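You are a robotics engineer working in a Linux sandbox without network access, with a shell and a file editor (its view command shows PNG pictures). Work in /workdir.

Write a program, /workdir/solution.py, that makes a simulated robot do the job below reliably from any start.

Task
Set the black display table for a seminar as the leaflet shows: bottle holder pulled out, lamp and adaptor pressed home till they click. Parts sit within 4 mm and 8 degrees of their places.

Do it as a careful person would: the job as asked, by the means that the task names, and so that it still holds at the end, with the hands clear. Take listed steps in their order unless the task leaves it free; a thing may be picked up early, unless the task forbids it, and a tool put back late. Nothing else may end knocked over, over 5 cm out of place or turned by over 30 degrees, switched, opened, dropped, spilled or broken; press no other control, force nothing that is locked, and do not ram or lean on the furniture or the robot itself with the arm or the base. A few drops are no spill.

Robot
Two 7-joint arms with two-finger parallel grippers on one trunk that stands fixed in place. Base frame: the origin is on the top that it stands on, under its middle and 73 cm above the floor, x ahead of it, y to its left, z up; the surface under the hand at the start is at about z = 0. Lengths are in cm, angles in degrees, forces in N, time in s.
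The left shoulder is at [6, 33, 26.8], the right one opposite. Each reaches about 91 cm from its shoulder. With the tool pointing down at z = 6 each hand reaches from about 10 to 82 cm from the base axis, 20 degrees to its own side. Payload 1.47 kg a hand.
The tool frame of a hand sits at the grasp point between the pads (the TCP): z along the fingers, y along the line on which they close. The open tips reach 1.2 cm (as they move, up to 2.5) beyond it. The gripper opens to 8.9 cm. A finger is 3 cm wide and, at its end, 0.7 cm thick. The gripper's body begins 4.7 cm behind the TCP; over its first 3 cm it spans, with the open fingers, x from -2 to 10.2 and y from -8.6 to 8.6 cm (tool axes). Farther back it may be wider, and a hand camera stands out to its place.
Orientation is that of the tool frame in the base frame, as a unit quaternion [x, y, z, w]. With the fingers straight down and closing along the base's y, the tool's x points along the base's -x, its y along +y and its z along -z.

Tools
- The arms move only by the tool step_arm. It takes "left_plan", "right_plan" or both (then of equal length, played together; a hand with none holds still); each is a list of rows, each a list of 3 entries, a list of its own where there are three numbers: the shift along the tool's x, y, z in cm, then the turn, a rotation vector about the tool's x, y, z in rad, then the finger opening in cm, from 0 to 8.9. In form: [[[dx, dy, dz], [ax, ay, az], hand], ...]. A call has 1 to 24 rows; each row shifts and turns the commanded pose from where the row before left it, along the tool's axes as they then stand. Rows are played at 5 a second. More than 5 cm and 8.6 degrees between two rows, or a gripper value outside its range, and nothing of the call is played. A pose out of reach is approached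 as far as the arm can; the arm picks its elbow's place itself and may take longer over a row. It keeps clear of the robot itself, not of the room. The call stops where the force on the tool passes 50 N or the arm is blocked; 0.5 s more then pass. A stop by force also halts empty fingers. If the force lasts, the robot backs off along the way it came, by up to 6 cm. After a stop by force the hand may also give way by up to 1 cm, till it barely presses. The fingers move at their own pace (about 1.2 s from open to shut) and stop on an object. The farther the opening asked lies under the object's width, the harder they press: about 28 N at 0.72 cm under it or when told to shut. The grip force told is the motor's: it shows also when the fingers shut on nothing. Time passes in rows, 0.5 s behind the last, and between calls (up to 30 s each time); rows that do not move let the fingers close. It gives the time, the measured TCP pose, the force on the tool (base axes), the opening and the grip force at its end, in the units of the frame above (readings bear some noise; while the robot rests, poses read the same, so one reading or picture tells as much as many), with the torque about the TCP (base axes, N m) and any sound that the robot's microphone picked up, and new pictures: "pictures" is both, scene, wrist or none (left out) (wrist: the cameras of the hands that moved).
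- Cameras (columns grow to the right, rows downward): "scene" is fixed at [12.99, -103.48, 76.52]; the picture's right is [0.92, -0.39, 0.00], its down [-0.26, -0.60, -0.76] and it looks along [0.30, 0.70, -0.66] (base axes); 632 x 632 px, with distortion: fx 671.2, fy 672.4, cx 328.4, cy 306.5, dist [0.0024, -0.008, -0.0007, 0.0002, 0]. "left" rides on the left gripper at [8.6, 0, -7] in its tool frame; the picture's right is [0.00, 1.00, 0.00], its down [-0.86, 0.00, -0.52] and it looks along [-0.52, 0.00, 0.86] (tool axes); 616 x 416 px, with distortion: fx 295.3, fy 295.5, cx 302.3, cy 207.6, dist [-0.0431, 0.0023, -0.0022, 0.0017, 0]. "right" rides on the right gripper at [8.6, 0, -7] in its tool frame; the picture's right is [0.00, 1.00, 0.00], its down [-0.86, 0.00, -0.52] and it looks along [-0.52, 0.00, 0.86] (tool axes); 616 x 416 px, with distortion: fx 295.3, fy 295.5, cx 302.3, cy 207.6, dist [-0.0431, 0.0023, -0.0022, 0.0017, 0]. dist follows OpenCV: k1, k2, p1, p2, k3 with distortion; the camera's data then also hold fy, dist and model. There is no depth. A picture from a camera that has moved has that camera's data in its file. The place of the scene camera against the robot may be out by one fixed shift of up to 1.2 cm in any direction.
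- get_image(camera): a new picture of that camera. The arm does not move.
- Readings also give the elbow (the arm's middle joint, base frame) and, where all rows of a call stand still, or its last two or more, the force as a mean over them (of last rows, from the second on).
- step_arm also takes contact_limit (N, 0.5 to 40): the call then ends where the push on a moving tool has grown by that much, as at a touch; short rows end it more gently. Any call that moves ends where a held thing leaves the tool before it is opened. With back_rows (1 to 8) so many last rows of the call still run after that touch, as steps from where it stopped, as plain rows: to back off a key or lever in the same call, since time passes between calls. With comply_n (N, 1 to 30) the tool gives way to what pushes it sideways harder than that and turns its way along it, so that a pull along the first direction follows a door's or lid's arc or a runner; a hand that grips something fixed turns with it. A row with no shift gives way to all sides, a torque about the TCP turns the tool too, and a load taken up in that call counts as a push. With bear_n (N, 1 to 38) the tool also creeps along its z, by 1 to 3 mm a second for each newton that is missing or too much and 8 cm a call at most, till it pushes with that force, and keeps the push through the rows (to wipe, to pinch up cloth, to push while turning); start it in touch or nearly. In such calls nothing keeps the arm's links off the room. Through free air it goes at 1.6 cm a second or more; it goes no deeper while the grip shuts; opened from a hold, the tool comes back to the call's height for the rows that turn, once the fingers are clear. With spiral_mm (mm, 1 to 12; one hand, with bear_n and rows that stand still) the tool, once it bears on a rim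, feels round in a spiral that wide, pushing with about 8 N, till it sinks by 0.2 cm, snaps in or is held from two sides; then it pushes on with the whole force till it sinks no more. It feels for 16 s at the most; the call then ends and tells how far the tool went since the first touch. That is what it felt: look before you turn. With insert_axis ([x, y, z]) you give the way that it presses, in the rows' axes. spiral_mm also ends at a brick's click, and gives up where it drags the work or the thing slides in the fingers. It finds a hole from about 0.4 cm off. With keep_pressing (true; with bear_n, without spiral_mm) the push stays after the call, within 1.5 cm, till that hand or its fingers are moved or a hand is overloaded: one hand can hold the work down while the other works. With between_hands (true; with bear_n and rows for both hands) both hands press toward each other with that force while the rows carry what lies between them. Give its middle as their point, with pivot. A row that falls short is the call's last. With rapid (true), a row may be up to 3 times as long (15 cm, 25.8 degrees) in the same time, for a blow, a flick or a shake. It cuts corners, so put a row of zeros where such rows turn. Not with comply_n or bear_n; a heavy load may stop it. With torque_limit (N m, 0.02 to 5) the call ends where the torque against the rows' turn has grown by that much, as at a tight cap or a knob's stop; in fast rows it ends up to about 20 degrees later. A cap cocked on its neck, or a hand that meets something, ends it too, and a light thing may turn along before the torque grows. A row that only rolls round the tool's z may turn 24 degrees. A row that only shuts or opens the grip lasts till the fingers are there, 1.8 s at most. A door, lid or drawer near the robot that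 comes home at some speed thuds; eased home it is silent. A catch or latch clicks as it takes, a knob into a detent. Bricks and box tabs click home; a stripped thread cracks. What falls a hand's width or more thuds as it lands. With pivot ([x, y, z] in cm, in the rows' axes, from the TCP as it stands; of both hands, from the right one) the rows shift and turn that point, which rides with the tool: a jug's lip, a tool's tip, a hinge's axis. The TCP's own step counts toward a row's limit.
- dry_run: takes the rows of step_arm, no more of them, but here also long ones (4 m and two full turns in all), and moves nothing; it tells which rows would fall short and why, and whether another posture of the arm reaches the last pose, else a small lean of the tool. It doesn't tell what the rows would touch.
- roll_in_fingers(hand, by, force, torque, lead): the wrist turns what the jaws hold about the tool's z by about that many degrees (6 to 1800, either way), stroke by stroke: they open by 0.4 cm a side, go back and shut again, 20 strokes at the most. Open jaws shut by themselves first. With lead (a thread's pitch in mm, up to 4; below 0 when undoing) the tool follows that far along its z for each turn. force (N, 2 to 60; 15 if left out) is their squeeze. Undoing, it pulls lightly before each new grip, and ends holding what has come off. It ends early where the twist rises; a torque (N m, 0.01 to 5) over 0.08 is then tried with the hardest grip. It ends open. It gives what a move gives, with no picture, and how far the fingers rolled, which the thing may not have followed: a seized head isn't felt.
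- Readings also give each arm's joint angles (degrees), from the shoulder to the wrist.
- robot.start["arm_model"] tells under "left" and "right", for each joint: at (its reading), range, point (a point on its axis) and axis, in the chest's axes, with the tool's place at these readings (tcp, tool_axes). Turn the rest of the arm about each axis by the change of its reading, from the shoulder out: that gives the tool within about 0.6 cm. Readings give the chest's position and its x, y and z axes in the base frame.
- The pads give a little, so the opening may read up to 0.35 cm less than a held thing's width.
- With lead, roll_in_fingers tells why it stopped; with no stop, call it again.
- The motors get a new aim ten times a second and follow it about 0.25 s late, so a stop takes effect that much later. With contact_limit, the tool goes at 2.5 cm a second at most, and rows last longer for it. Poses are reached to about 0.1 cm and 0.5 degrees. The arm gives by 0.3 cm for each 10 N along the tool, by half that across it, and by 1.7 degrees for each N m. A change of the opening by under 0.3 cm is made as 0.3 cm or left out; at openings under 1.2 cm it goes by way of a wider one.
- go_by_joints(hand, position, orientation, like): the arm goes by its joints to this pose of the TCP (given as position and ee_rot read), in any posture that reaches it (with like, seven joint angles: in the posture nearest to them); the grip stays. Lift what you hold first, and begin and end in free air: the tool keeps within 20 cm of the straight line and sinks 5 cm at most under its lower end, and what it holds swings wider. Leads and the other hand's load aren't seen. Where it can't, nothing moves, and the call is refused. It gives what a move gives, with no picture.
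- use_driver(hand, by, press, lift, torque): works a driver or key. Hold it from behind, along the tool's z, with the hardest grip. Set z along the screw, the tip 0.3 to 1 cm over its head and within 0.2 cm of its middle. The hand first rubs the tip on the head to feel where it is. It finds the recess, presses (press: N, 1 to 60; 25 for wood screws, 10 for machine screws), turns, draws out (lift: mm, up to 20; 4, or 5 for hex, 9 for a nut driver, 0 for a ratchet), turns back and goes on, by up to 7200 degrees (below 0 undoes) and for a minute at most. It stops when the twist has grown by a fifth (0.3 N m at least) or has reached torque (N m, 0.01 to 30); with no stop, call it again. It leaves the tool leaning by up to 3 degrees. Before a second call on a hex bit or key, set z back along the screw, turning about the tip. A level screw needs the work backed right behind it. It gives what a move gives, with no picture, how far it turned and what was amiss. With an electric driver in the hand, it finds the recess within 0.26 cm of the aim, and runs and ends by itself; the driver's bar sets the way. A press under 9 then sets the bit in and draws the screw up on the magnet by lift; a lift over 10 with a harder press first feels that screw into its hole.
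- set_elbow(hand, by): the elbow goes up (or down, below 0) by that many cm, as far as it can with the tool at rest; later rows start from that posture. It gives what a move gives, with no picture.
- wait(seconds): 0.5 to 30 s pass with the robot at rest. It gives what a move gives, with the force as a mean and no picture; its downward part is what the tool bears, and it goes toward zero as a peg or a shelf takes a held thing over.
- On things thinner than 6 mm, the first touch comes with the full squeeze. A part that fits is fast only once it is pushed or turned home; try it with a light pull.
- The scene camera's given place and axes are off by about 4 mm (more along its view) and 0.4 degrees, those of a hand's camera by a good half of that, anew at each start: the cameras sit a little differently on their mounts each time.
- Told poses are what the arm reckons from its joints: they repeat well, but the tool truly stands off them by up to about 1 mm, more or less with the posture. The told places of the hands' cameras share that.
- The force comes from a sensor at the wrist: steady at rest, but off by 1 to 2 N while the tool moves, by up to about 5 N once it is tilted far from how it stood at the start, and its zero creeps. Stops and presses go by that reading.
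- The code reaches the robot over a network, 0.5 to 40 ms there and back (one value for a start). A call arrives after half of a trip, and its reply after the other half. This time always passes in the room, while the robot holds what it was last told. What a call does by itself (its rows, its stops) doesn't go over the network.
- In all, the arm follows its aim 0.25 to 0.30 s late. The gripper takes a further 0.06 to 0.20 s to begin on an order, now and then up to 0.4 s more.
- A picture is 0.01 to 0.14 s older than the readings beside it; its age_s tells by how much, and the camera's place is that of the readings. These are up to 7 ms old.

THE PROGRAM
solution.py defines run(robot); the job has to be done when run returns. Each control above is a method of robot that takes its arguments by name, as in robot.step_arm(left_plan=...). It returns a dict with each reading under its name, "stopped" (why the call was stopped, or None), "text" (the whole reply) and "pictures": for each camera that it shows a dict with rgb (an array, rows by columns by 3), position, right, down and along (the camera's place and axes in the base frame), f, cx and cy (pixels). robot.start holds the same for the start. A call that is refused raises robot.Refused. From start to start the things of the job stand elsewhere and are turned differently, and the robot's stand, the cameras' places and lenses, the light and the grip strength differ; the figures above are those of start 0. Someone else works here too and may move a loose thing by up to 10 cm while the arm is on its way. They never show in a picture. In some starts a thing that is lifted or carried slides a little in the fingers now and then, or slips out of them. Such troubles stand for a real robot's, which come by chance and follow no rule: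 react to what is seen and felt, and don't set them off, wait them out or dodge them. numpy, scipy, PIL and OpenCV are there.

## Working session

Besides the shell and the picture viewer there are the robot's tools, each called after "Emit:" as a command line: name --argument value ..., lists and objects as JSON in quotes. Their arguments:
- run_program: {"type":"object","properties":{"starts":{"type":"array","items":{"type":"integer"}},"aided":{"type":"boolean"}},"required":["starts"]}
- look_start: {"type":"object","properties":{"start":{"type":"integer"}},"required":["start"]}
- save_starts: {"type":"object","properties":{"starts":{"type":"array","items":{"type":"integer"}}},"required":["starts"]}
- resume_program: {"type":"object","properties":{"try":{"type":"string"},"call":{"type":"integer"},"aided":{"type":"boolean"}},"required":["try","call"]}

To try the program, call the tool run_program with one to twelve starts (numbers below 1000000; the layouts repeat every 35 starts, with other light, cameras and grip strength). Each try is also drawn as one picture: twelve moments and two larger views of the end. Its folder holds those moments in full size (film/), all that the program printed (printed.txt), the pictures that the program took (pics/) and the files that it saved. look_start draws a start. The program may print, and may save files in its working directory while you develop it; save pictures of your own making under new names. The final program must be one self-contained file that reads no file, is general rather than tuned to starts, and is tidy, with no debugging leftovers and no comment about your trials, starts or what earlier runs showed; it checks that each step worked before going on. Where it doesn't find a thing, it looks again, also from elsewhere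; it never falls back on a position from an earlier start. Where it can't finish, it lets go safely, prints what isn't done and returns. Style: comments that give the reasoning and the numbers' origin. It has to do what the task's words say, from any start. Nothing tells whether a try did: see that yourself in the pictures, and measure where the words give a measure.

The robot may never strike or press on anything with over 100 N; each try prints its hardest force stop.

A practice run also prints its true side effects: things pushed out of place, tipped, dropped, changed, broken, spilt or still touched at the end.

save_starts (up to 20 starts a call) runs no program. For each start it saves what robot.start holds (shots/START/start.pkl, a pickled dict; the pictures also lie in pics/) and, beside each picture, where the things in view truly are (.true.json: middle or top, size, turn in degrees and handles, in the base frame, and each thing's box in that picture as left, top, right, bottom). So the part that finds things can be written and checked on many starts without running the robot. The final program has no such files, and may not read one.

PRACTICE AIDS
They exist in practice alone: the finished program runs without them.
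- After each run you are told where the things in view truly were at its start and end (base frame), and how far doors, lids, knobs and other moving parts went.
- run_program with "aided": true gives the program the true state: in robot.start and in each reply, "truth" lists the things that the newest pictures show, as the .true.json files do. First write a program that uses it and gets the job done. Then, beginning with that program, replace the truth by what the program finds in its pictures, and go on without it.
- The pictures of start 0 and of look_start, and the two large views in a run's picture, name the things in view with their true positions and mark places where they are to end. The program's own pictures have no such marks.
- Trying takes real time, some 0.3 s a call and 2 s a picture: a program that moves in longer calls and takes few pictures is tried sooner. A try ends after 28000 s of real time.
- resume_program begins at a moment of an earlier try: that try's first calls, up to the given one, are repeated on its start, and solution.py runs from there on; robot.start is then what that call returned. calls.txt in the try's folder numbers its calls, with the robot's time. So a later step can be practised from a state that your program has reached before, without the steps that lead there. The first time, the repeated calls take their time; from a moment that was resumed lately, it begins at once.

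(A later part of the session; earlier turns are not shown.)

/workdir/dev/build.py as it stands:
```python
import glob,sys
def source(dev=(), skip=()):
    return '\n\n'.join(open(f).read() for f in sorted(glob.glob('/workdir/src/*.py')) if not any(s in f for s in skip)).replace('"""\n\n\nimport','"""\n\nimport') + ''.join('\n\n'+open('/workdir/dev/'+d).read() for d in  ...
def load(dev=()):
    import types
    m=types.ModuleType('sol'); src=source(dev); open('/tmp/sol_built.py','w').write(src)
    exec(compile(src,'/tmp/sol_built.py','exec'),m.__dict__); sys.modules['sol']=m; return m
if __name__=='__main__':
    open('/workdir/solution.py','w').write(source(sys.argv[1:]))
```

```bash
cd /workdir && cat src/40_parts.py
```

```text
# ---------------------------------------------------------------------------
# The things of the job. Sizes were measured with the hand cameras and by touch.
# ---------------------------------------------------------------------------

# The table's frame: origin on the worktop under the middle of its front edge,
# x away from the robot, y to the left.
TOP = 6.7                      # height of the table's top
POCKET = (9.92, 6.85)          # for the pen block; its rim stands 0.2 proud
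SOCKET = (10.42, -10.11)       # for the adaptor; its plate stands 0.3 proud
LAMP_FOOT = (9.92, -22.29)     # for the post; its rim stands 0.2 proud
SLOT_X, LONG_SLOT_Y, SHORT_SLOT_Y = 2.74, -1.49, -18.43
SLOT_WIDTH, SLOT_DEPTH = 1.46, 1.3
HOLDER_Y, HOLDER_TRAVEL = 18.35, 8.6
HOLDER_HOLE = 4.4              # the middle of its hole, behind its front
BLOCK_HOLES = (-1.6, 1.6)
HUB = 5.6                      # the lamp head's socket lies this far along its x
STAND, REST = 1.2, 0.85        # heights of what stands in a wooden stand, or in the adaptor's rest
COLLARS = ((3.0, 4.5), (2.8, -4.7), (-3.2, -4.7))   # on the marker board: the post's, and the markers'
WEDGE = 33                     # degrees by which a device leans in its slot
ALL_ROUND = range(0, 360, 30)
ROLLS = (0, 12, -12)
HEAD_PAINTS, HEAD_GRIPS = ["white", "white", "cream"], [(-1.5, 0, 0), (-4.5, 0, 0), (5.5, 0, 0)]
PHONE_GRIPS = [(0, 0, 1.5), (0, 0, 4.5), (0, 0, -3)]
SPARE = 1.2       # the fingers open this much wider than what they take or leave
VIEW_RISE = 9.0   # from this far above a grip, the camera has the part in its middle

WORKTOP = Box((-60, -200, -20), (200, 200, 0))
# Other jobs stand to both sides, with leaflets of their own at the back. There are walls
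# behind the bench and at its left end; far to the right, nothing is known to be free.
SURROUNDINGS = [Box((-15, 42, 0), (5, 46, 4)), Box((-15, 46, 0), (45, 110, 7)), Box((13, 53, 0), (45, 110, 35)),
                Box((-15, -110, 0), (45, -47, 7)), Box((10, -110, 0), (45, -49, 35)),
                Box((42, -200, 0), (60, 200, 200)), Box((-200, 114, 0), (60, 200, 200)),
                Box((-200, -200, 0), (60, -90, 200))]


def centred(size, corner=0.0):
    return Box(-np.array(size) / 2, np.array(size) / 2, corner)


# A way to take a part: the width held, and the tool's pose in the part's frame.
# A rough grip serves to move the part, but not to fit it.
Grip = collections.namedtuple("Grip", "cost width tool rough")


def cost_of(option):
    return option.cost


def grips_from_above(point, yaws, width, bite, cost=0.0, rough=False, shifts=(0,), rolls=(0,), lean=45):
    """Grips whose tips reach bite under the point. To keep off things beside the part,
    the tool may shift or pitch between the pads, or roll a little against them;
    it then stays higher, so that the tips' corners go no deeper."""
    grips = []
    for yaw, shift, roll, pitch in itertools.product(yaws, shifts, rolls, range(-lean, lean + 1, 15)):
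        higher = 1.5 * abs(np.sin(np.radians(pitch))) + (width + SPARE) / 2 * abs(np.sin(np.radians(roll)))
        tool = (at(*point) @ at(0, 0, -bite / 2) @ turn("z", yaw) @ at(shift, 0, 0) @ DOWN
                @ turn("x", roll) @ at(0, 0, bite / 2 - higher) @ turn("y", pitch) @ at(0, 0, -tip_reach(width)))
        grips.append(Grip(cost + abs(pitch) / 10 + abs(roll) / 4 + 1.5 * abs(shift), width, tool, rough or roll != 0))
    return grips


# A way for a part to rest: how it is then turned, the height of its middle,
# the faces that it shows to the sky, and the grips that take it so.
Stance = collections.namedtuple("Stance", "turned level faces grips")
ON_SIDE, ON_OTHER_SIDE, ON_EDGE, UPSIDE_DOWN = turn("x", 90), turn("x", -90), turn("y", 90), turn("x", 180)
ABOUT_FACE = turn("z", 180)
THIN = (STAND, 0, TOP)   # a thin part's floors: it begins in a stand, but may land on its end anywhere
DEVICE = (*THIN, 3, TOP - SLOT_DEPTH)   # a device also on its stand's top, or in its slot


class Part:
    """A thing, with its pose once it has been found. The frame of a loose part lies
    in its middle, z up as it stands; floors are the heights on which it can stand so.
    flips are turns that leave its outline the same, and tell weighs a picture's evidence for one."""

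    def __init__(self, name, shape, boxes, grips=(), alike=(0,), floors=(0, TOP), tell=None, flips=(ABOUT_FACE,)):
        self.name, self.shape, self.boxes, self.floors = name, shape, boxes, floors
        self.tell, self.flips = tell, [np.eye(4), *flips]
        self.stances = [Stance(np.eye(4), -boxes[0].low[2], shape and shape.faces, sorted(grips, key=cost_of))]
        self.alike = [turn("z", yaw) for yaw in alike]   # turns that leave it the same
        self.pose = None
        self.lost = None    # its pose when it was last lost sight of
        self.stand = None   # its pose in its wooden stand, once it has been taken from there
        self.shots = []     # the pictures that it was found in, till its ends are told apart
        self.mirages = []   # places at which it seemed to be, but the fingers shut on nothing

    def may_lie(self, turns, paints, points, others=()):
        """Add stances in which it may land after a fall. It is then taken at one of the points, or
        roughly at one of the others, with the tips 0.25 cm over the surface or as deep as they go."""
        for turned in turns:
            corners = self.boxes[0].placed(turned).corners
            size, grips, done = np.ptp(corners, axis=0), [], set()
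            for point, (across, yaws) in itertools.product([*points, *others], [(1, (0, 180)), (0, (90, 270))]):
                width, spot = size[across], np.r_[carry(turned, point)[:2].round(2), corners[:, 2].max()]
                spot[across] = 0
                # A finger under its foot would be in the way at its seat; a flat part has no foot.
                rough = (abs(turned[across, 2]) > 0.5 and width > size.min()) or point in others
                if width < WIDE - SPARE and (across, *spot) not in done:
                    done.add((across, *spot))
                    grips += grips_from_above(spot, yaws, width, min(size[2] - 0.25, 4.2), 1 + rough, rough, lean=60)
            self.stances.append(Stance(turned, -corners[:, 2].min(), self.shape.faces_lying(turned, paints), sorted(
                (grip._replace(tool=inverse(turned) @ grip.tool) for grip in grips), key=cost_of)))
        return self

    def likeness(self, pose, stance):
        """The cosine of the angle by which the pose is tilted out of the stance."""
        return max((pose @ alike)[2, :3] @ stance.turned[2, :3] for alike in self.alike)

    @property
    def stance(self):
        return max(self.stances, key=functools.partial(self.likeness, self.pose))

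    def strayed(self, pose):
        """How far across the bench its foot would have gone since it was lost, from 0 to 1 for 10 cm."""
        if self.lost is None:
            return 0.0
        foot = self.boxes[0].corners[::2]
        return min(1.0, *(length((carry(pose @ alike, foot) - carry(self.lost, foot))[:, :2]).mean() / 10 for alike in self.alike))

    def is_mirage(self, pose):
        return any(length(place_of(pose) - place) < 1.5 for place in self.mirages)

    def turn_by(self, flip):
        """Apply the flip. Of the like poses that result, keep the one that its stance's grips are for."""
        self.pose = self.pose @ flip
        top = self.stance.turned[2, :3]
        self.pose = max((self.pose @ alike for alike in self.alike), key=lambda pose: round(pose[2, :3] @ top, 3))

    @property
    def is_thin(self):
        return STAND in self.floors

    @property
    def up(self):
        """The way by which a hand comes to it and lifts it: straight up, unless it leans."""
        return self.pose[:3, :3] @ self.stance.turned[2, :3]

    def spheres(self):
        return np.vstack([box.spheres() for box in self.boxes])

    def offset(self, pose):
        """Distance and angle between the part and pose, turns that leave it the same aside."""
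        if len(self.alike) == len(ALL_ROUND):
            return gap(self.pose, pose)[0], np.degrees(np.arccos(min(1.0, self.pose[:3, 2] @ pose[:3, 2])))
        return min((gap(self.pose @ alike, pose) for alike in self.alike), key=lambda both: both[1])

    def is_end_on(self, tool):
        """Whether it is long and lies along the hand's gaze, which then cannot tell where it ends."""
        return self.boxes[0].low[0] < -3.2 and abs(self.pose[:3, 1] @ tool[:3, 1]) > 0.7

    def stands_at(self, floor):
        return self.pose is not None and self.pose[2, 2] > 0.9 and abs(self.pose[2, 3] + self.boxes[0].low[2] - floor) < 0.3

    def placed(self):
        return [] if self.pose is None else [box.placed(self.pose) for box in self.boxes]


def gap_at_hub(pose, shot, boxes):
    """The lamp head's side shows a gap between its socket and its diffuser, 3.5 cm from
    the middle. Gives how much more that place stands out than its like at the other end."""
    eye = carry(inverse(pose), shot.eye)
    points = carry(pose, [[[(end * (x + dx), 1.25 * np.sign(eye[1]), z) for dx in (-0.3, 0, 0.3) for z in (-0.7, -0.4)]
                           for x in (1.8, 3.5, 5.2)] for end in (1, -1)])
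    if abs(eye[1]) < 0.25 * eye[2] or not shot.sees(points.reshape(-1, 3), boxes).all():
        return 0.0
    colours = pick(shot.smooth, shot.project(points)).mean(axis=2)
    contrast = length(np.diff(colours, axis=1)).sum(axis=1) / (length(colours).mean(axis=1) + 25)
    return contrast[0] - contrast[1]


def red_back(pose, shot, boxes):
    """The phone's back is red. At a glancing angle it only mirrors the room, as its screen does."""
    side = unit(shot.eye - place_of(pose)) @ pose[:3, 1]
    points = carry(pose, [(x, 0.4 * np.sign(side), z) for x in (-2, -1, 0, 1, 2) for z in (-3, -1, 1, 3, 5)])
    points = points[shot.sees(points, boxes)]
    if abs(side) < 0.4 or len(points) < 4:
        return 0.0
    return np.sign(side) * (np.percentile(pick(shot.painted("red"), shot.project(points)), 70) - 0.4)


def showing(features, body):
    """A tell that counts the points of a part's small features that are seen, less those
    that are not although the Box body leaves them in view."""
    def tell(pose, shot, boxes):
        found = fit(features, pose, [shot], boxes + [body.placed(pose)], spread(0.05, 0.05, 0.05), leaps=0)
        return (found.support - 0.3) * found.count / 15
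    return tell


def make_parts():
    holes = [Mark(ring(0.73, 2.15, hole), "dark") for hole in BLOCK_HOLES]
    pins = [Piece.rod([(0.2, -2.95), (0.2, -1.25)], "light", x) for x in (-0.95, 0.95)]
    port = [Mark(oblong(0, 0, 2.98, 0.82, 0.28), "dark")]
    # The tablet has its screen in a white frame on one side, and a grey pad on the other.
    sides = [Mark(carry(ON_SIDE, oblong(0, 0, 0.44, 19.2, 12)), "dark", (0, -1, 0)),
             Mark(carry(ON_OTHER_SIDE, oblong(0, 0.75, 0.5, 5.55, 5.55)), None, (0, 1, 0))]
    # The lamp head is a bar, with a socket and a diffuser under it.
    head = Shape([Piece.box((-6.9, -1.3, 0.2), (6.9, 1.3, 1), "white", 0.15),
                  Piece.box((4.3, -1.3, -1), (6.9, 1.3, 0.2), "white"), Piece.box((-6.5, -1.1, -1), (2.7, 1.1, 0.2))],
                 [Mark(carry(UPSIDE_DOWN, oblong(x, 0, 1, *size)), paint, -UP)
                  for x, size, paint in ((HUB, (1.25, 1.25), "dark"), (-1.9, (9.2, 2.2), "cream"))],
                 [Mark(oblong(0, 0, 1, 13.8, 2.6), "white")])

    def marker(name):
        return Part(name, Shape([Piece.rod([(0.68, 2.1), (0.66, 5.74), (0.54, 5.86)], "purple"),
                                 Piece.rod([(0.7, -5.85), (0.7, 2.1)], "white")],
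                                [Mark(ring(0.7, 2.1), "purple", normal=None)], [Mark(ring(0.65, 5.6), "purple")]),
                    [centred((1.4, 1.4, 11.8), 0.7)],
                    grips_from_above((0, 0, 5.9), ALL_ROUND, 1.4, 3.2), ALL_ROUND, floors=THIN
                    ).may_lie([ON_SIDE], ["purple", "white"], [(0, 0, 3), (0, 0, 0.5), (0, 0, 4.8)], [(0, 0, -2.5), (0, 0, -4.8)])

    def edge_grips(top):
        return [grip for bite, cost in ((3.2, 0), (2, 2.5)) for grip in grips_from_above((0, 0, top), (0, 180), 0.8, bite, cost)]

    parts = [
        Part("table",
             Shape(marks=[Mark(oblong(*POCKET, TOP + 0.2, 4.15, 6.95), "light"),
                          Mark(oblong(*SOCKET, TOP + 0.15, 8.39, 8.39), "white"),
                          Mark(oblong(*LAMP_FOOT, TOP + 0.2, 2.11, 2.11), "light"),
                          Mark(oblong(SLOT_X, LONG_SLOT_Y, TOP, SLOT_WIDTH, 23.41), "dark"),
                          Mark(oblong(SLOT_X, SHORT_SLOT_Y, TOP, SLOT_WIDTH, 8.43), "dark")],
                   faces=[Mark(oblong(7.5, 0, TOP, 15, 54.6), "black"), Mark(oblong(*SOCKET, TOP, 8.4, 8.4), "white")],
                   spacing=0.4),
             [Box((0, -27.3, 4.9), (40.2, 27.3, TOP), corner=3)]),
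        # The leaflet's frame lies under the middle of its lower edge; it leans back by 27 degrees.
        Part("leaflet",
             Shape(marks=[Mark([(5.4, 21, TOP + 10.7), (0, 21, TOP + 0.1), (0, -21, TOP + 0.1), (5.4, -21, TOP + 10.7)],
                               "white", normal=(-0.89, 0, 0.45), closed=False)], spacing=0.8),
             [Box((0, -21, 0), (1, 21, 29.7), pose=at(0, 0, TOP) @ turn("y", 27)),
              Box((7, -21, TOP), (19.3, 21, TOP + 14))]),
        # The holder's frame is the table's, moved to the holder's middle line and out with it.
        Part("bottle holder",
             Shape([Piece.box((-1.7, -1.02, 5.3), (-0.15, 1.02, 7.25), "green", 0.2)],
                   [Mark(ring(3.05, 6.2, HOLDER_HOLE, count=48))]),
             [Box((0, -4.1, 0.8), (11.6, 4.1, 6.2)), Box((-1.75, -1, 5.3), (0, 1, 7.25))],
             grips_from_above((-2.05, 0, 7.1), (0, 180), 2.0, 1.9)),
        Part("marker board", None, [Box((-6, -7, -1.8), (6, 7, STAND - 1.8))]
             + [centred((2.6, 2.6, 3.6)).placed(at(x, y)) for x, y in COLLARS]),
        Part("device block", None, [centred((17, 9, 3))]),
        Part("adaptor rest", Shape([Piece.box((-3.2, -2.2, -1.25), (3.2, 2.2, 1.25))],
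                                   faces=[Mark(oblong(0, 0, 1.25, 6.4, 4.4), "timber")]),
             [centred((6.4, 4.4, 2.5))], alike=(0, 180), floors=[0]),
        Part("pen block",
             Shape([Piece.box((-3, -1.6, -2.2), (3, 1.6, 2.15), "green", 0.1)], holes,
                   [Mark(oblong(0, 0, 2.2, 6, 3.2), "green")]),
             [centred((6, 3.2, 4.4))],
             grips_from_above((0, 0, 2.2), (0, 180), 3.2, 1.8, shifts=(0, 1.5, -1.5), rolls=ROLLS)
             + grips_from_above((0, 0, 2.2), (90, 270), 6.0, 1.8, cost=0.7, shifts=(0, 1, -1)), (0, 180),
             tell=showing(Shape(marks=holes), centred((5, 2.2, 3.4))), flips=[UPSIDE_DOWN]
             ).may_lie([ON_SIDE, ON_EDGE, UPSIDE_DOWN], ["green"], [(0, 0, 0.9), (0, 0, 1.6)], [(-2, 0, -1), (2, 0, -1)]),
        marker("first marker"), marker("second marker"),
        Part("adaptor",
             Shape([Piece.box((-2.15, -1.47, -1.25), (2.15, 1.47, 2.97), "blue", 0.5), *pins], port,
                   [Mark(oblong(0, 0, 2.7, 4.4, 3), "blue")]),
             [centred((4.4, 3, 5.9))],
             grips_from_above((0, 0, 2.95), (0, 180), 3.0, 2.8, shifts=(0, 1, -1))
             + grips_from_above((0, 0, 2.95), (0, 180), 3.0, 1.8, cost=1.5, shifts=(0, 1, -1), rolls=ROLLS)
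             + grips_from_above((0, 0, 2.95), (90, 270), 4.4, 2.8, cost=0.7, shifts=(0, 0.7, -0.7)),
             (0, 180), floors=(0, REST, TOP),
             tell=showing(Shape(pins, port, spacing=0.2), Box((-2, -1.3, -1.1), (2, 1.3, 2.6))),
             flips=[at(0, 0, 0.86) @ turn("y", angle) @ at(0, 0, -0.86) for angle in (90, 180, 270)]
             ).may_lie([ON_SIDE, ON_EDGE, UPSIDE_DOWN], ["blue"], [(0, 0, 0.5), (0, 0, 1.5)], [(-1.3, 0, 0.5), (1.3, 0, 0.5)]),
        Part("lamp post",
             Shape([Piece.box((-0.6, -0.6, -8.5), (0.6, 0.6, 8.5), None, 0.05)],
                   [Mark(oblong(0, 0, 8.5, 1.2, 1.2))], [Mark(oblong(0, 0, 8.5, 1.2, 1.2), "white")]),
             [centred((1.2, 1.2, 17))],
             grips_from_above((0, 0, 8.5), (0, 90, 180, 270), 1.2, 3.5), (0, 90, 180, 270), floors=THIN
             ).may_lie([ON_SIDE], ["white"], [(0, 0, 3), (0, 0, -1), (0, 0, 7)], [(0, 0, -4), (0, 0, -7)]),
        Part("lamp head", head, [centred((13.8, 2.6, 2))],
             grips_from_above((5.3, 0, 1), (0, 180), 2.6, 1.6, rolls=ROLLS)
             + [grip for x in (3, 0.5, -2.5, -5) for grip in
                grips_from_above((x, 0, 1), (0, 180), 2.6, 1.6, cost=abs(x) / 3, rough=True, rolls=ROLLS)],
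             tell=lambda pose, *more: (gap_at_hub if pose[2, 2] > 0.9 else showing(head, centred((9, 1, 1))))(pose, *more)
             ).may_lie([ON_SIDE, ON_OTHER_SIDE], HEAD_PAINTS, [(1.5, 0, 0)], HEAD_GRIPS
             ).may_lie([ON_EDGE, UPSIDE_DOWN], HEAD_PAINTS, [], HEAD_GRIPS),
        Part("bottle",
             Shape([Piece.rod([(1.51, 6.85), (1.51, 8.3), (1.43, 8.38)], "teal"),
                    Piece.rod([(2.35, -8.3), (2.9, -7.75), (2.9, 1.7), (2.5, 3.6), (1.8, 5.4), (1.25, 6.85)])],
                   [Mark(ring(1.51, 6.85), "teal", normal=None)], [Mark(ring(1.55, 8.1), "teal")]),
             [Box((-2.9, -2.9, -8.3), (2.9, 2.9, 3.7), 2.9), Box((-2.3, -2.3, 1.7), (2.3, 2.3, 6.3), 2.3),
              Box((-1.55, -1.55, 5.2), (1.55, 1.55, 8.3), 1.55)],
             grips_from_above((0, 0, 8.3), ALL_ROUND, 3.1, 1.8), ALL_ROUND
             ).may_lie([ON_SIDE], ["teal", "water"], [(0, 0, -0.5), (0, 0, 1)], [(0, 0, -3.5)]),
        # The devices' screens face along their -y.
        Part("tablet",
             Shape([Piece.box((-10.5, -0.44, -6.9), (10.5, 0.38, 7.05), None, (0.8, 0.2, 0.8))],
                   faces=[Mark(oblong(0, 0, 6.8, 21, 0.8), "white")], spacing=0.5),
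             [centred((21.3, 1, 13.8))], edge_grips(6.9),
             floors=DEVICE, tell=showing(Shape(marks=sides), centred((19, 0.2, 12)))),
        Part("phone",
             Shape([Piece.box((-3.35, -0.36, -7), (3.35, 0.4, 7.03), None, (0.85, 0.2, 0.85))],
                   faces=[Mark(oblong(0, 0, 5.5, 6.8, 0.8), "red")]),
             [centred((6.8, 0.8, 14))], edge_grips(7),
             floors=DEVICE, tell=red_back, flips=[ABOUT_FACE, UPSIDE_DOWN, UPSIDE_DOWN @ ABOUT_FACE]
             ).may_lie([ON_SIDE], ["red"], [], PHONE_GRIPS).may_lie([ON_OTHER_SIDE], ["black"], [], PHONE_GRIPS)]
    return {part.name: part for part in parts}


class Seat:
    """Where a part goes: its pose when home, in the frame of the thing that takes it.
    It enters by depth. A device in a slot then comes to lean back. For a thin part,
    ledge is how far before its seat the table's top is bare, to try its length on."""

    def __init__(self, part, base, home, depth, clicks=False, leans=False, ledge=0.0):
        self.part, self.base, self.home = part, base, home
        self.depth, self.clicks, self.leans, self.ledge = depth, clicks, leans, ledge
        self.clicked = False

    def leaned(self, degrees):
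        """Turned about the slot's middle, with the lower corner kept on the slot's floor."""
        pivot = at(0, 0, self.part.boxes[0].low[2] + self.depth / 2)
        return (self.base.pose @ self.home @ at(0, 0, 0.5 * np.sin(np.radians(degrees)))
                @ pivot @ turn("x", -degrees) @ inverse(pivot))

    @classmethod
    def stop(cls, part, table, pose):
        """A place for the part to wait: its wooden stand, or just a surface."""
        return cls(part, table, inverse(table.pose) @ pose, 2.4 if pose is part.stand else 0.0)

    @property
    def pose(self):
        """Where the hand brings the part. At 6 degrees a device is sure to tip the
        right way, and the hand keeps off the lamp."""
        return self.leaned(6 if self.leans else 0)

    @property
    def rest(self):
        """Where the part ends. A device wedges in its slot."""
        return self.leaned(WEDGE if self.leans else 0)

    def is_near(self, pose):
        return self.base.pose is not None and min(gap(pose, self.rest)[0], gap(pose, self.pose)[0]) < 2.5

    @property
    def filled(self):
        """A device can sit anywhere along its slot, so there the task's 4 mm are checked with
        1 mm to spare. Else a part is held to its place by its hole, or is far from it."""
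        if self.part.pose is None or self.base.pose is None or (self.clicks and not self.clicked):
            return False
        distance, angle = self.part.offset(self.rest)
        centred = not self.leans or abs(place_of(inverse(self.rest) @ self.part.pose)[0]) < 0.3
        return centred and distance < 0.7 and angle < 8

    def parting(self, tool, width):
        """The tool poses and openings by which the hand leaves the part. A device is
        let down on the nearer finger, which backs off to 0.5 cm behind its top edge and 1.5 cm under it."""
        if not self.leans:
            # A finger that lies under the part has to come out from there first.
            out = [tool @ at(0, 0, -5)] * int(abs(tool[2, 1]) > 0.5)
            return [(pose, width + SPARE) for pose in (tool, *out, raised([tool, *out][-1], VIEW_RISE))]
        upright = self.leaned(0) @ inverse(self.pose) @ tool
        back = self.base.pose[:3, 0] * (7.0 / 2 - 8.0)
        end = at(*back) @ raised(upright, self.leaned(0)[2, 3] + self.part.boxes[0].high[2] - 1.6 - upright[2, 3])
        return [(tool, width + 0.6), (end, 7.0), (raised(end, VIEW_RISE), 7.0)]


def make_seats(parts):
    """The seats, in the leaflet's order."""
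    table, block, post = parts["table"], parts["pen block"], parts["lamp post"]
    seats = [Seat(block, table, flat(*POCKET, 90, 6.9), 2.2)]
    seats += [Seat(parts[name], block, at(hole, 0, 4.45), 3.65)
              for name, hole in zip(("first marker", "second marker"), BLOCK_HOLES)]
    seats += [Seat(parts["adaptor"], table, flat(*SOCKET, 90, 8.3), 1.65, clicks=True),
              Seat(post, table, flat(*LAMP_FOOT, 0, 12.7), 2.7, clicks=True, ledge=2.2),
              Seat(parts["lamp head"], post, flat(0, 0, -90, 8.3) @ at(-HUB, 0, 0), 1.2, clicks=True),
              Seat(parts["bottle"], parts["bottle holder"], at(HOLDER_HOLE, 0, 9.5), 5.0),
              Seat(parts["tablet"], table, flat(SLOT_X, LONG_SLOT_Y, 90, TOP - SLOT_DEPTH + 6.9),
                   SLOT_DEPTH, leans=True, ledge=1.5),
              Seat(parts["phone"], table, flat(SLOT_X, SHORT_SLOT_Y, 90, TOP - SLOT_DEPTH + 7),
                   SLOT_DEPTH, leans=True, ledge=1.5)]
    return {seat.part.name: seat for seat in seats}
```

```bash
cd /workdir && cat src/70_sight.py
```

```text
# ---------------------------------------------------------------------------
# Looking
# ---------------------------------------------------------------------------

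# A look at a point from distance cm, the tool turned by yaw. At a pitch of 15 degrees
# the camera looks down steeply, at -10 from 41 degrees off the vertical.
View = collections.namedtuple("View", "hands point yaw distance pitch", defaults=[15])

# Each hand looks over its side of the table and of the worktop, from four directions.
TOUR = [View(["right"], (6, -28, 6), -70, 40), View(["right"], (3, -14, 6), 180, 36),
        View(["right"], (2, -10, 6), 70, 36), View(["right"], (-8, -15, 6), 0, 38),
        View(["left"], (12, 30, 6), 70, 40), View(["left"], (3, 10, 6), 180, 36),
        View(["left"], (3, 8, 6), -70, 36), View(["left"], (-6, 22, 6), 10, 38)]
OVERVIEW = [View(HANDS, (5, -14, 9), 0, 36), View(HANDS, (3, 10, 9), 0, 36), View(HANDS, (5, -6, 9), 180, 38)]
REACH = Box((-32, -49, 0), (32, 49, 0))   # where this job's things can be, in the table's frame
STANDS = ("marker board", "device block", "adaptor rest")
# A Fit's support: under which a thing is gone, from which it counts, and from which no better is sought.
FAINT, SEEN, PLAIN = 0.25, 0.4, 0.55


def best_fit(shape, poses, shots, spreads):
    """The best of the fits of a large shape that begin at these poses, or None if it does not show."""
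    fits = [fit(shape, pose, shots, [], spreads, leaps=3) for pose in poses]
    return max((found for found in fits if found.support > SEEN and found.count > 40),
               key=lambda found: found.support, default=None)


class Sight:
    """Keeps the scene's poses true to what the hands' cameras show."""

    def __init__(self, scene):
        self.scene, self.parts, self.table = scene, scene.parts, scene.table

    def boxes(self, *without):
        """All that may hide a thing from a camera."""
        boxes = [box for part in self.parts.values() if part not in without for box in part.placed()]
        return boxes + [box.placed(arm.pose @ arm.hold) for arm in self.scene.arms
                        if arm.held and arm.held not in without for box in arm.held.boxes]

    def take(self, views, frame=np.eye(4)):
        """The pictures from those of the views that an arm can get to, or near."""
        shots = []
        for view in views:
            obstacles = self.scene.obstacles()
            arms = sorted((arm for arm in self.scene.arms if arm.hand in view.hands), key=lambda arm: arm.is_parked)
            for aside, arm in itertools.product((0, 20, -20, 40, -40), arms):
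                turned = turn("z", view.yaw + aside) @ DOWN @ turn("y", view.pitch)
                found = arm.posture([viewpoint(turned, carry(frame, view.point), view.distance)], obstacles, hand_spheres(WIDE))
                with contextlib.suppress(Blocked):
                    if found:
                        self.scene.go(arm, found[0], WIDE)
                        shots.append(arm.look())
                        break
        return shots

    # -- The first look round -----------------------------------------------

    def survey(self):
        shots = self.find_table()
        shots += self.take(TOUR, self.table.pose)
        # Seen from all sides, the table cannot be misplaced by what hides part of it from one.
        table = self.fit_table(shots)
        self.table.pose = calibrate(self.table.shape, table.pose if table else self.table.pose, shots, self.boxes(self.table))
        self.balance(shots)
        leaflet, holder = self.parts["leaflet"], self.parts["bottle holder"]
        leaflet.pose = fit(leaflet.shape, leaflet.pose, shots, [], spread(0.3, 0.5, yaw=1)).pose
        holder.pose = self.table.pose @ at(0, HOLDER_Y)
        # Tall things first, as they hide the low ones.
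        names = ("tablet", "phone", "bottle", "first marker", "second marker", "lamp post",
                 "pen block", "lamp head", "adaptor")
        missing = [self.parts[name] for name in names if not self.locate(self.parts[name], shots)]
        self.search(missing, shots=shots)
        if self.parts["adaptor rest"].pose is None:
            self.locate(self.parts["adaptor rest"], shots)

    def fit_table(self, shots):
        """The table's Fit, or None. A thing before its socket plate makes it seem to lie to one side."""
        seen = sightings(self.table.shape.faces, range(-15, 16, 3), Box((0, -75, 0), (60, 55, 0)), 0, shots, [])
        return best_fit(self.table.shape, [pose @ at(0, y) for pose, _ in seen[:2] for y in (0, -3, 3)], shots,
                        spread(0.8, 0.8, yaw=1.5))

    def find_table(self):
        """Find the table and the leaflet on it from high up, clear of whatever stands there."""
        leaflet, shots = self.parts["leaflet"], []
        for wide in (22, 8, 36):
            shots += self.take([View(["left"], (26, wide, 6), 0, 50, 18), View(["right"], (26, -wide, 6), 0, 50, 18)])
            table = self.fit_table(shots)
            # The leaflet stands somewhere behind the socket.
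            sheet = table and best_fit(leaflet.shape, [table.pose @ at(x, y) for x in (16, 19, 22) for y in range(-9, 10, 3)],
                                       shots, spread(1, 1.5, yaw=5))
            if sheet:
                self.table.pose, leaflet.pose = table.pose, sheet.pose
                return shots
        raise Trouble("the table with its leaflet is not to be seen")

    def balance(self, shots):
        """Take each camera's colour cast out by the white socket plate."""
        plate = carry(self.table.pose @ at(*SOCKET), [(x, y, TOP + 0.3) for x in (-3.2, 3.2) for y in range(-3, 4)])
        boxes = self.boxes(self.table)
        for arm in self.scene.arms:
            whites = [colour for shot in shots if shot.camera is arm.camera
                      for colour in pick(shot.smooth, shot.project(plate))[shot.sees(plate, boxes)]]
            if whites:
                arm.camera.gain = 200 / np.median(whites, axis=0)

    # -- Finding a part wherever it is ---------------------------------------

    def guesses(self, part, stance, shots, fallen):
        """Poses that the part may have in this stance, each with its merit."""
        upright = stance is part.stances[0]
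        outline = np.vstack([face.corners for face in stance.faces]) * [1, 1, 0]
        # The outline is tried in turns that move its ends by 0.6 cm.
        yaws = np.arange(0, min(180, 360 / len(part.alike)) if upright else 360, np.degrees(0.6 / length(outline).max()))
        # A square face does not tell to which side of it the rest of a lying part is.
        middle = outline.mean(axis=0)
        sides = [at(*middle) @ turn("z", yaw) @ at(*-middle) @ stance.turned
                 for yaw in ([0] if upright else range(0, 360, 90 if np.ptp(outline, axis=0).max() < 8 else 180))]
        floors = part.floors if upright else (0, TOP, *[STAND] * part.is_thin)
        for floor in floors if fallen or not part.is_thin else [STAND]:
            for pose, merit in sightings(stance.faces, yaws, REACH.placed(self.table.pose), floor + stance.level,
                                         shots, self.boxes(part)):
                yield from ((pose @ side, merit) for side in sides)
        if upright and fallen and (seat := self.scene.seats[part.name]).base.pose is not None:
            yield from ((pose, 0.7) for pose in [seat.rest, seat.leaned(0)][:1 + seat.leans])
        if upright and part.stand is not None:
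            yield part.stand, 0.7
        if upright and part.name == "lamp post":
            # It is thin and grey, and easily missed; but it shares a board with the markers.
            yield from ((board @ at(*COLLARS[0], STAND + stance.level - board[2, 3]), 0.7) for board in self.boards())

    def has_room(self, part, pose):
        """Only in its own seat or in a stand can a part be sunk into another thing."""
        if part.name in self.scene.seats and self.scene.seats[part.name].is_near(pose):
            return True
        stands = [self.parts[name] for name in STANDS if part.name not in STANDS]
        return Obstacles([WORKTOP, *self.boxes(part, *stands)]).clearances(moved_spheres(pose, part.spheres)).min() > -0.4

    def contacts(self, part, pose):
        """How high over the part's lowest point other things come near enough to hold it."""
        spheres = moved_spheres(pose, part.spheres)
        near = self.scene.obstacles(part).clearances(spheres).min(axis=1) < 0.6
        return (spheres[:, 2] - spheres[:, 2].min())[near]

    def fit_fallen(self, part, level, shots, boxes):
        """The level fit, or a tilted one that is better: by little if something props it up,
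        else by far. None if the part would float."""
        tilted = fit(part.shape, level.pose, shots, boxes, spread(0.5, 0.5, 0.7, 6, 6, 4), leaps=3) if level.support < 0.9 else level
        # The pictures tell height poorly, but nothing sinks into the surfaces.
        sunk = -self.scene.obstacles().clearances(moved_spheres(tilted.pose, part.spheres))[:, :2].min()
        tilted = tilted._replace(pose=raised(tilted.pose, sunk * (0 < sunk < 0.6)))
        props = self.contacts(part, tilted.pose)
        if len(props) and tilted.support > level.support + (0.06 if props.max() > 0.8 else 0.25):
            return tilted
        return level if len(self.contacts(part, level.pose)) else None

    def locate(self, part, shots, fallen=False):
        """Find the part in these pictures. Unless it may have fallen, a thin part is in
        its stand, and any other is taken to stand if so it plainly can."""
        part.pose, part.shots, boxes, fits = None, shots, self.boxes(part), []
        # One picture shows an outline of two to three times the part's length; more than that is asked.
        enough = 3.5 * length(part.boxes[0].high - part.boxes[0].low) / part.shape.spacing
        for stance in part.stances if fallen or not part.is_thin else part.stances[:1]:
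            for pose, merit in self.guesses(part, stance, shots, fallen):
                found = fit(part.shape, pose, shots, boxes, spread(0.5, 0.5, yaw=5))
                if fallen:
                    found = self.fit_fallen(part, found, shots, boxes)
                # Pale edges lie about everywhere, so a lying part has to show plainly.
                shows = found and found.support > (SEEN if found.pose[2, 2] > 0.99 else PLAIN) and found.count > enough
                if shows and self.has_room(part, found.pose) and not part.is_mirage(found.pose):
                    fits.append((found.support * merit, found))
            if not fallen and any(found.support > PLAIN for _, found in fits):
                break
        if fits:
            # Of the fits at the likeliest place, the one that explains the most edges.
            likeliest = max(fits, key=lambda both: both[0])[1].pose
            part.pose = max((found for _, found in fits if gap(found.pose, likeliest)[0] < 2.5),
                            key=lambda found: (found.support - 0.35) * found.count).pose
        return bool(fits)

    def missing(self, shots, parts):
        """Those of the parts that these pictures should show in their places, and do not."""
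        fits = [(part, fit(part.shape, part.pose, shots, self.boxes(part), spread(0.3, 0.3, yaw=3)))
                for part in parts if part.pose is not None]
        return [part for part, found in fits if found.count > 60 and found.support < FAINT]

    def search(self, parts, shots=(), fallen=False):
        """Look for the parts from more and more sides: where they were, then all over."""
        shots, rounds = list(shots), [TOUR[:4], TOUR[4:]]
        rounds += [[view._replace(yaw=view.yaw + 50, pitch=5) for view in views] for views in rounds]
        for part in parts:
            if part.pose is not None:
                x, y, _ = place_of(inverse(self.table.pose) @ part.pose)
                rounds.insert(0, [View(HANDS, (x, y, 4), yaw, 36, 5) for yaw in (0, 90, 180, 270)])
                part.pose, part.lost = None, part.pose
        for views in rounds:
            if parts:
                shots += self.take(views, self.table.pose)
                # What moved one part may have moved others.
                parts = parts + self.missing(shots, self.scene.loose)
                for part in parts:
                    part.pose = None
                parts = [part for part in parts if not self.locate(part, shots, fallen or views is rounds[-1])]
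        if parts:
            raise Trouble(f"the {parts[0].name} is not to be seen")
        self.place_stands()
        for part in self.scene.loose:
            if part.tell and part.shots and part.pose is not None:
                self.tell_ends(part)

    def tell_ends(self, part):
        """Settle which way round the part is, with looks from its sides if need be."""
        def weigh(shots):
            return np.array([sum(part.tell(part.pose @ flip, shot, self.boxes(part)) for shot in shots) for flip in flips])

        flips = [flip for flip in part.flips if flip is part.flips[0] or (
            self.has_room(part, part.pose @ flip) and any(part.likeness(part.pose @ flip, stance) > 0.7 for stance in part.stances))]
        heading = yaw_of(part.pose @ inverse(part.stance.turned))
        views = [View(HANDS, place_of(part.pose), heading + yaw, distance, pitch) for yaw, distance, pitch in
                 [(90, 36, -5), (-90, 36, -5), (90, 32, -20), (-90, 32, -20), (0, 32, -20), (180, 32, -20)]]
        # A part that falls or topples tends to leave its foot where it was.
        evidence = weigh(part.shots) - [part.strayed(part.pose @ flip) for flip in flips]
        while views and (evidence > evidence.max() - 1.4).sum() > 1:
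            evidence = evidence + weigh(self.take([views.pop(0)]))
        part.turn_by(flips[evidence.argmax()])
        part.shots = []

    def place_stands(self):
        """The wooden stands are placed by what stands in them, while all of that does."""
        tablet, phone, post, adaptor = (self.parts[name] for name in ("tablet", "phone", "lamp post", "adaptor"))
        if tablet.stands_at(STAND) and phone.stands_at(STAND):
            x, y, _ = place_of(tablet.pose + phone.pose) / 2
            self.parts["device block"].pose = flat(x, y, yaw_of(tablet.pose), 1.5)
        if post.stands_at(STAND) and (boards := self.boards()):
            self.parts["marker board"].pose = min(boards, key=lambda board: gap(board, post.pose)[0])
        if adaptor.stands_at(REST):
            self.parts["adaptor rest"].pose = flat(*place_of(adaptor.pose)[:2], yaw_of(adaptor.pose), 1.25)

    def boards(self):
        """The two ways in which the marker board may lie under both markers."""
        markers = self.parts["first marker"], self.parts["second marker"]
        if not all(marker.stands_at(STAND) for marker in markers):
            return []
        one, two = (place_of(marker.pose) for marker in markers)
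        row = flat(*(one + two)[:2] / 2, np.degrees(np.arctan2(*(two - one)[1::-1])), 1.8)
        return [row @ turn("z", yaw) @ at(*-np.mean(COLLARS[1:], axis=0)) for yaw in (0, 180)]

    # -- Close looks --------------------------------------------------------

    def check(self, part, arm):
        """Refit a resting part from where the hand is. Gives False if it is seen to be gone.
        A dark part may show only faintly, but where one is gone next to nothing fits."""
        found = fit(part.shape, part.pose, [arm.look()], self.boxes(part),
                    spread(0 if part.is_end_on(arm.pose) else 0.25, 0.25, yaw=3), level_frame(part.pose))
        if found.support > SEEN and found.count > 15:
            part.pose = found.pose
        return found.support > FAINT or found.count <= 15

    def confirm(self, seat, arm):
        """Whether the part that the arm has just left rests in its seat. Failing a good
        view from where the hand is, it looks from across; a device shows both ends only so."""
        part, shots = seat.part, [] if seat.leans and seat.part.is_end_on(arm.pose) else [arm.look()]
        # Only a hole can hold a part aslant.
        spreads = (spread(0.3, 0.05, 0.05, roll=3, yaw=0.3) if seat.leans else
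                   spread(0.15, 0.15, 0.05, 1.5, 1.5, 2) if seat.depth else spread(0.3, 0.3, yaw=3))
        foot = level_frame(part.pose @ at(0, 0, part.boxes[0].low[2] + seat.depth / 2))
        across = yaw_of(part.pose) % 180 - 90
        for yaw in (None, across, across + 180):
            if yaw is not None:
                shots += self.take([View(HANDS, place_of(part.pose), yaw, 30)])
            found = fit(part.shape, part.pose, shots, self.boxes(part), spreads, foot, leaps=2)
            if found.support > SEEN and found.count > 15:
                part.pose = at(*-self.drift(seat, shots)) @ found.pose
                return True
        return False

    def fit_held(self, arm, shot, spreads, leaps=0, slid=0.0):
        """Fit the held part. The pads keep it centred and square between them."""
        # The frame lies in the pads' plane, its z as far up as that allows.
        x, _, z = arm.pose[2, :3]
        frame = arm.pose @ turn("y", np.degrees(np.arctan2(x, z)))
        pose = raised(arm.pose @ arm.hold, -slid * frame[2, 2], frame[:3, 2])
        return fit(arm.held.shape, pose, [shot], self.boxes(arm.held), spreads, frame, leaps)

    def settle_hold(self, arm):
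        """See where along the pads the part is, while it still rests at a known height."""
        found = self.fit_held(arm, arm.look(), spread(0 if arm.held.is_end_on(arm.pose) else 0.1, 0.02))
        if found.support > SEEN and found.count > 15:
            arm.hold = inverse(arm.pose) @ found.pose

    def in_hand(self, arm, shot):
        """See whether the part has slid down in the fingers. One picture tells depth
        poorly, so that is believed only where it fits clearly better."""
        firm = self.fit_held(arm, shot, spread(0.02, 0.02, 0.02))
        slid = max((self.fit_held(arm, shot, spread(0.05, 0.02, 0.4, pitch=1), 2, down) for down in (0, 0.8, 1.6, 2.4)),
                   key=lambda found: found.support * (found.count > 15))
        if slid.support > max(SEEN, firm.support + 0.08) and slid.count > 15:
            arm.hold = inverse(arm.pose) @ slid.pose

    def aim(self, arm, seat):
        """Refit the held part, and give the shift to be added to its way into the seat.
        A device is seen edge-on, and would only be misjudged along its slot."""
        shot = arm.look()
        if seat.leans:
            across = seat.base.pose[:3, 0]
            return self.drift(seat, [shot]) @ across * across
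        self.in_hand(arm, shot)
        return self.drift(seat, [shot])

    def drift(self, seat, shots):
        """How far the seat lies in these pictures from where it is thought to be:
        the hand stands up to 1 mm off its reading, and its camera with it."""
        guide = self.table if seat.base.name == "lamp post" else seat.base
        place = place_of(seat.pose)
        found = fit(guide.shape, guide.pose, shots, self.boxes(guide), spread(0.1, 0.1, yaw=0.1), at(*place))
        if found.support > SEEN and found.count > 15:
            return carry(found.pose @ inverse(guide.pose), place) - place
        return np.zeros(3)
```

```bash
cd /workdir && cat runs/034_start452/printed.txt | cut -c1-220 | head -120; cat dev/dry.py
```

```text
Trouble: the adaptor did not stay where it was put
Trouble: the adaptor did not stay where it was put
Trouble: the adaptor did not stay where it was put
"""dry.py layouts... : the whole job's planning on a kinematic stand-in, with true places and no pictures"""
import sys,time,pickle; sys.path.insert(0,'/workdir/dev')
import build,numpy as np
S=build.load(); R=S.Rotation
TR=pickle.load(open('/workdir/dev/truths.pkl','rb'))
NAMES={'pen block':'pen block','adaptor':'mains adaptor','lamp post':'lamp post','lamp head':'lamp head','bottle':'small bottle','tablet':'display tablet','phone':'phone','marker board':'marker board','device block':'device block','adaptor rest':'adaptor rest'}
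def load_truth(sc,things):
    by={}
    for t in things[::-1]:
        if t['name']=='board marker':
            m=by.setdefault('markers',[])
            if all(S.length(np.array(t['centre'])-o['centre'])>1 for o in m) and t['centre'][2]<8: m.append(t)
        else: by[t['name']]=t
    P=sc.parts; tp=lambda t:S.flat(*t['centre'][:2],t['yaw'],t['centre'][2])@S.turn('x',90*(t['tilt']>45))
    h=by['display table bottle holder']['centre']; P['table'].pose=S.flat(h[0]-5.8,h[1]-S.HOLDER_Y,0); P['bottle holder'].pose=P['table'].pose@S.at(0,S.HOLDER_Y)
    lf=min((t for t in things if t['name']=='leaflet'),key=lambda t:abs(t['centre'][1]-P['table'].pose[1,3]),default=None); P['leaflet'].pose=S.flat(*lf['centre'][:2],lf['yaw']+90)@S.at(-9.65) if lf and abs(lf['centre'][1]-P['table'].pose[1,3])<15 else P['table'].pose@S.at(18)
    for k,v in NAMES.items():
        if v in by: P[k].pose=tp(by[v])
    if P['device block'].pose is not None: P['device block'].pose=P['device block'].pose@S.turn('z',90)
    for k,t in zip(('first marker','second marker'),by['markers']): P[k].pose=tp(t)
    if P['bottle'].pose is None: P['bottle'].pose=P['table'].pose@S.at(-18,24,8.3)
class Robot:
    class Refused(Exception): pass
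    def __init__(s,i):
        s.start=pickle.load(open(f'/workdir/shots/{i}/start.pkl','rb')); s.ch={h:S.Chain(s.start,h) for h in S.HANDS}
        s.q={h:np.radians(s.start[h+'_joint angles']) for h in S.HANDS}; s.op={h:8.9 for h in S.HANDS}; s.hops=0; s.floor=0
    def reply(s):
        r={'stopped':None,'pictures':{}}
        for h in S.HANDS:
            t=s.ch[h].forward(s.q[h])[0]; r[h+'_position']=t[:3,3]; r[h+'_ee_rot']=R.from_matrix(t[:3,:3]).as_quat(); r[h+'_joint angles']=np.degrees(s.q[h]); r[h+'_opening']=s.op[h]
        return r
    def go_by_joints(s,hand,position,orientation,like): s.q[hand]=np.radians(like); s.hops+=1; return s.reply()
    def step_arm(s,**a):
        h='left' if 'left_plan' in a else 'right'; t=s.ch[h].forward(s.q[h])[0]
        for sh,rv,op in a[h+'_plan']:
            t=t@S.twist([*sh,*rv]); q=next((q for k in (1,.8,.5,0) if (q:=s.ch[h].follow(t,s.q[h]*[1,1,k,1,1,1,1])) is not None and np.abs(q-s.q[h]).max()<1),None); s.op[h]=max(op,s.floor if op==0 else 0)
            if q is not None and s.ch[h].room(q)>1: s.q[h]=q
        return s.reply()
    def wait(s,**a): return s.reply()
def stub(job,rb,out):
    sc=job.scene; si=job.sight
    S.Arm.look=lambda arm:None
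    si.check=lambda *a:True; si.settle_hold=lambda *a:None; si.missing=lambda *a:[]; si.place_stands=lambda:None
    def search(parts,*a,**k):
        if parts: si.take(S.TOUR[:1],sc.table.pose)
    si.search=search
    def confirm(seat,arm):
        if seat.leans and not si.take([S.View(S.HANDS,S.place_of(seat.part.pose),0,30)]): out.append('noview')
        return True
    si.confirm=confirm
    clamp=job.clamp
    def clamp2(arm,part,grip): rb.floor=grip.width; clamp(arm,part,grip)
    job.clamp=clamp2
    def insert(arm,seat,alike,grope):
        arm.slide(seat.pose@alike@S.inverse(arm.hold)); seat.clicked=True
        if seat is not sc.seats[seat.part.name]: out.append('->%s'%S.place_of(seat.pose).round().astype(int).tolist())
        return True
    job.insert=insert
    def drag(part):
        f=sc.plan_drag(part)
        if f: sc.go(f[0],f[1],0); part.pose=S.at(*S.place_of(f[3])-S.place_of(f[2]))@part.pose; out.append('DRAG%s'%(S.place_of(f[3])-S.place_of(f[2])).round().astype(int)[:2].tolist())
        return bool(f)
    job.drag=drag
    if not hasattr(S.Arm,'hop0'): S.Arm.hop0=S.Arm.hop
    def hop(arm,joints):
        if arm.held:
            T=arm.chain.forward(np.linspace(arm.joints,joints,8))[0]; sp=S.moved_spheres(T@arm.hold,arm.held.spheres); z=(sp[...,2]-sp[...,3]).min(axis=1).max()
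            if out[-1][0]=='^': z=max(z,float(out.pop()[1:]))
            out.append('^%.0f'%z)
        S.Arm.hop0(arm,joints)
    S.Arm.hop=hop
    ci=job.close_in
    def close_in(plan,part): out.append('%s:%s%.1f'%(part.name.split()[-1][:4],plan.arm.hand[0],plan.cost)); return ci(plan,part)
    job.close_in=close_in
    S.print=lambda *a:out.append('!!'+' '.join(a).replace('Trouble: ',''))
def dry(i,change=None):
    rb=Robot(i); job=S.Job(rb); job.rig.reading.update(rb.reply()); sc=job.scene; si=job.sight; out=[]
    def survey():
        load_truth(sc,TR[i]); change and change(sc); n=len(si.take(S.TOUR,sc.table.pose)); n<8 and out.append(f'tour{n}')
    si.survey=survey; stub(job,rb,out)
    t0=time.time(); job.run(); print(i,' '.join(out).replace(', ',','),'| hops',rb.hops,'%.0fs'%(time.time()-t0),flush=True)
    return job
if __name__=='__main__':
    for i in map(int,sys.argv[1:]):
        try: dry(i)
        except KeyError as e: print(i,'incomplete',e)
```

```bash
cd /workdir && export OMP_NUM_THREADS=1 OPENBLAS_NUM_THREADS=1 && cp -r src /tmp/src_before_ctx && (time python3 dev/dry.py 32) 2>&1 | tail -5; ls runs/034_start452 runs/034_start452/film | head -50; cat dev/ed.py; cat dev/sum.sh
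```

```text
32 bloc:r2.1 ^12 mark:r0.0 ^13 mark:l0.4 ^14 adap:l3.1 ^25 ->[38,-10,10] adap:r0.0 ^20 post:r0.0 ^19 head:r3.4 ^25 bott:l0.0 ^13 tabl:r0.8 ^33 phon:r0.0 ^12 | hops 142 19s

real	0m19.297s
user	0m16.587s
sys	0m2.651s
runs/034_start452:
calls.pkl
calls.txt
film
film.png
log.txt
notes.pkl
pics
printed.txt
solution.py

runs/034_start452/film:
00_0s.png
01_37s.png
02_60s.png
03_130s.png
04_186s.png
05_230s.png
06_324s.png
07_404s.png
08_570s.png
09_781s.png
10_866s.png
11_929s.png
def sub(p,*pairs):
    p='/workdir/src/'+p.replace('.py','')+'.py' if not p.startswith('/') else p
    s=open(p).read()
    for a,b in zip(pairs[::2],pairs[1::2]):
        assert s.count(a)==1,(p,a,s.count(a))
        s=s.replace(a,b)
    open(p,'w').write(s)
#!/bin/bash
# short digest of runs
for d in "$@"; do echo "## $(basename $d) $(grep END $d/log.txt)"
grep -E "^!!|DROPPED|dragplan|GAVEUP|LETGO|LENGTH|MISSING|detour|REFUSED|Error|SPIRAL|insert False|confirm.*False|check.*False|heard: .*thud|force stop|locate.*tilt [1-9]|^== " $d/log.txt | sed -E 's/^== ([a-z ]+) [0-9]+ .*/=\1/; s/ +SPIRAL.*/sp/; s/; the commanded pose.*//; s/ +REFUSED.*/REF/; s/the (left|right) arm did not arrive: stopped \((left|right) hand\): //; s/, /,/g' | cut -c1-150 | awk '/^=|^sp|^REF/{printf "%s ",$0; next}{printf "\n   %s\n",$0}' | grep -v "^$"; echo
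grep -E "^ +[0-9]+ hand" $d/log.txt | sed -E 's/^ +([0-9]+) .*moved \[([^]]*)\] ang ([0-9.]+) err \[([^]]*)\].*/\1,\2,\3,\4/' | awk -F, '{if ($4*$4>0.05||$6*$6+$7*$7+$8*$8>0.07) printf "(#%s dz%s a%s e%s%s%s) ", $1,$4,$5,$6,$7,$8}'
grep JUDGE $d/log.txt | sed -E 's/ y-?[0-9]+ t[0-3];/;/g' | cut -c1-260; done | grep -v "^$"
```

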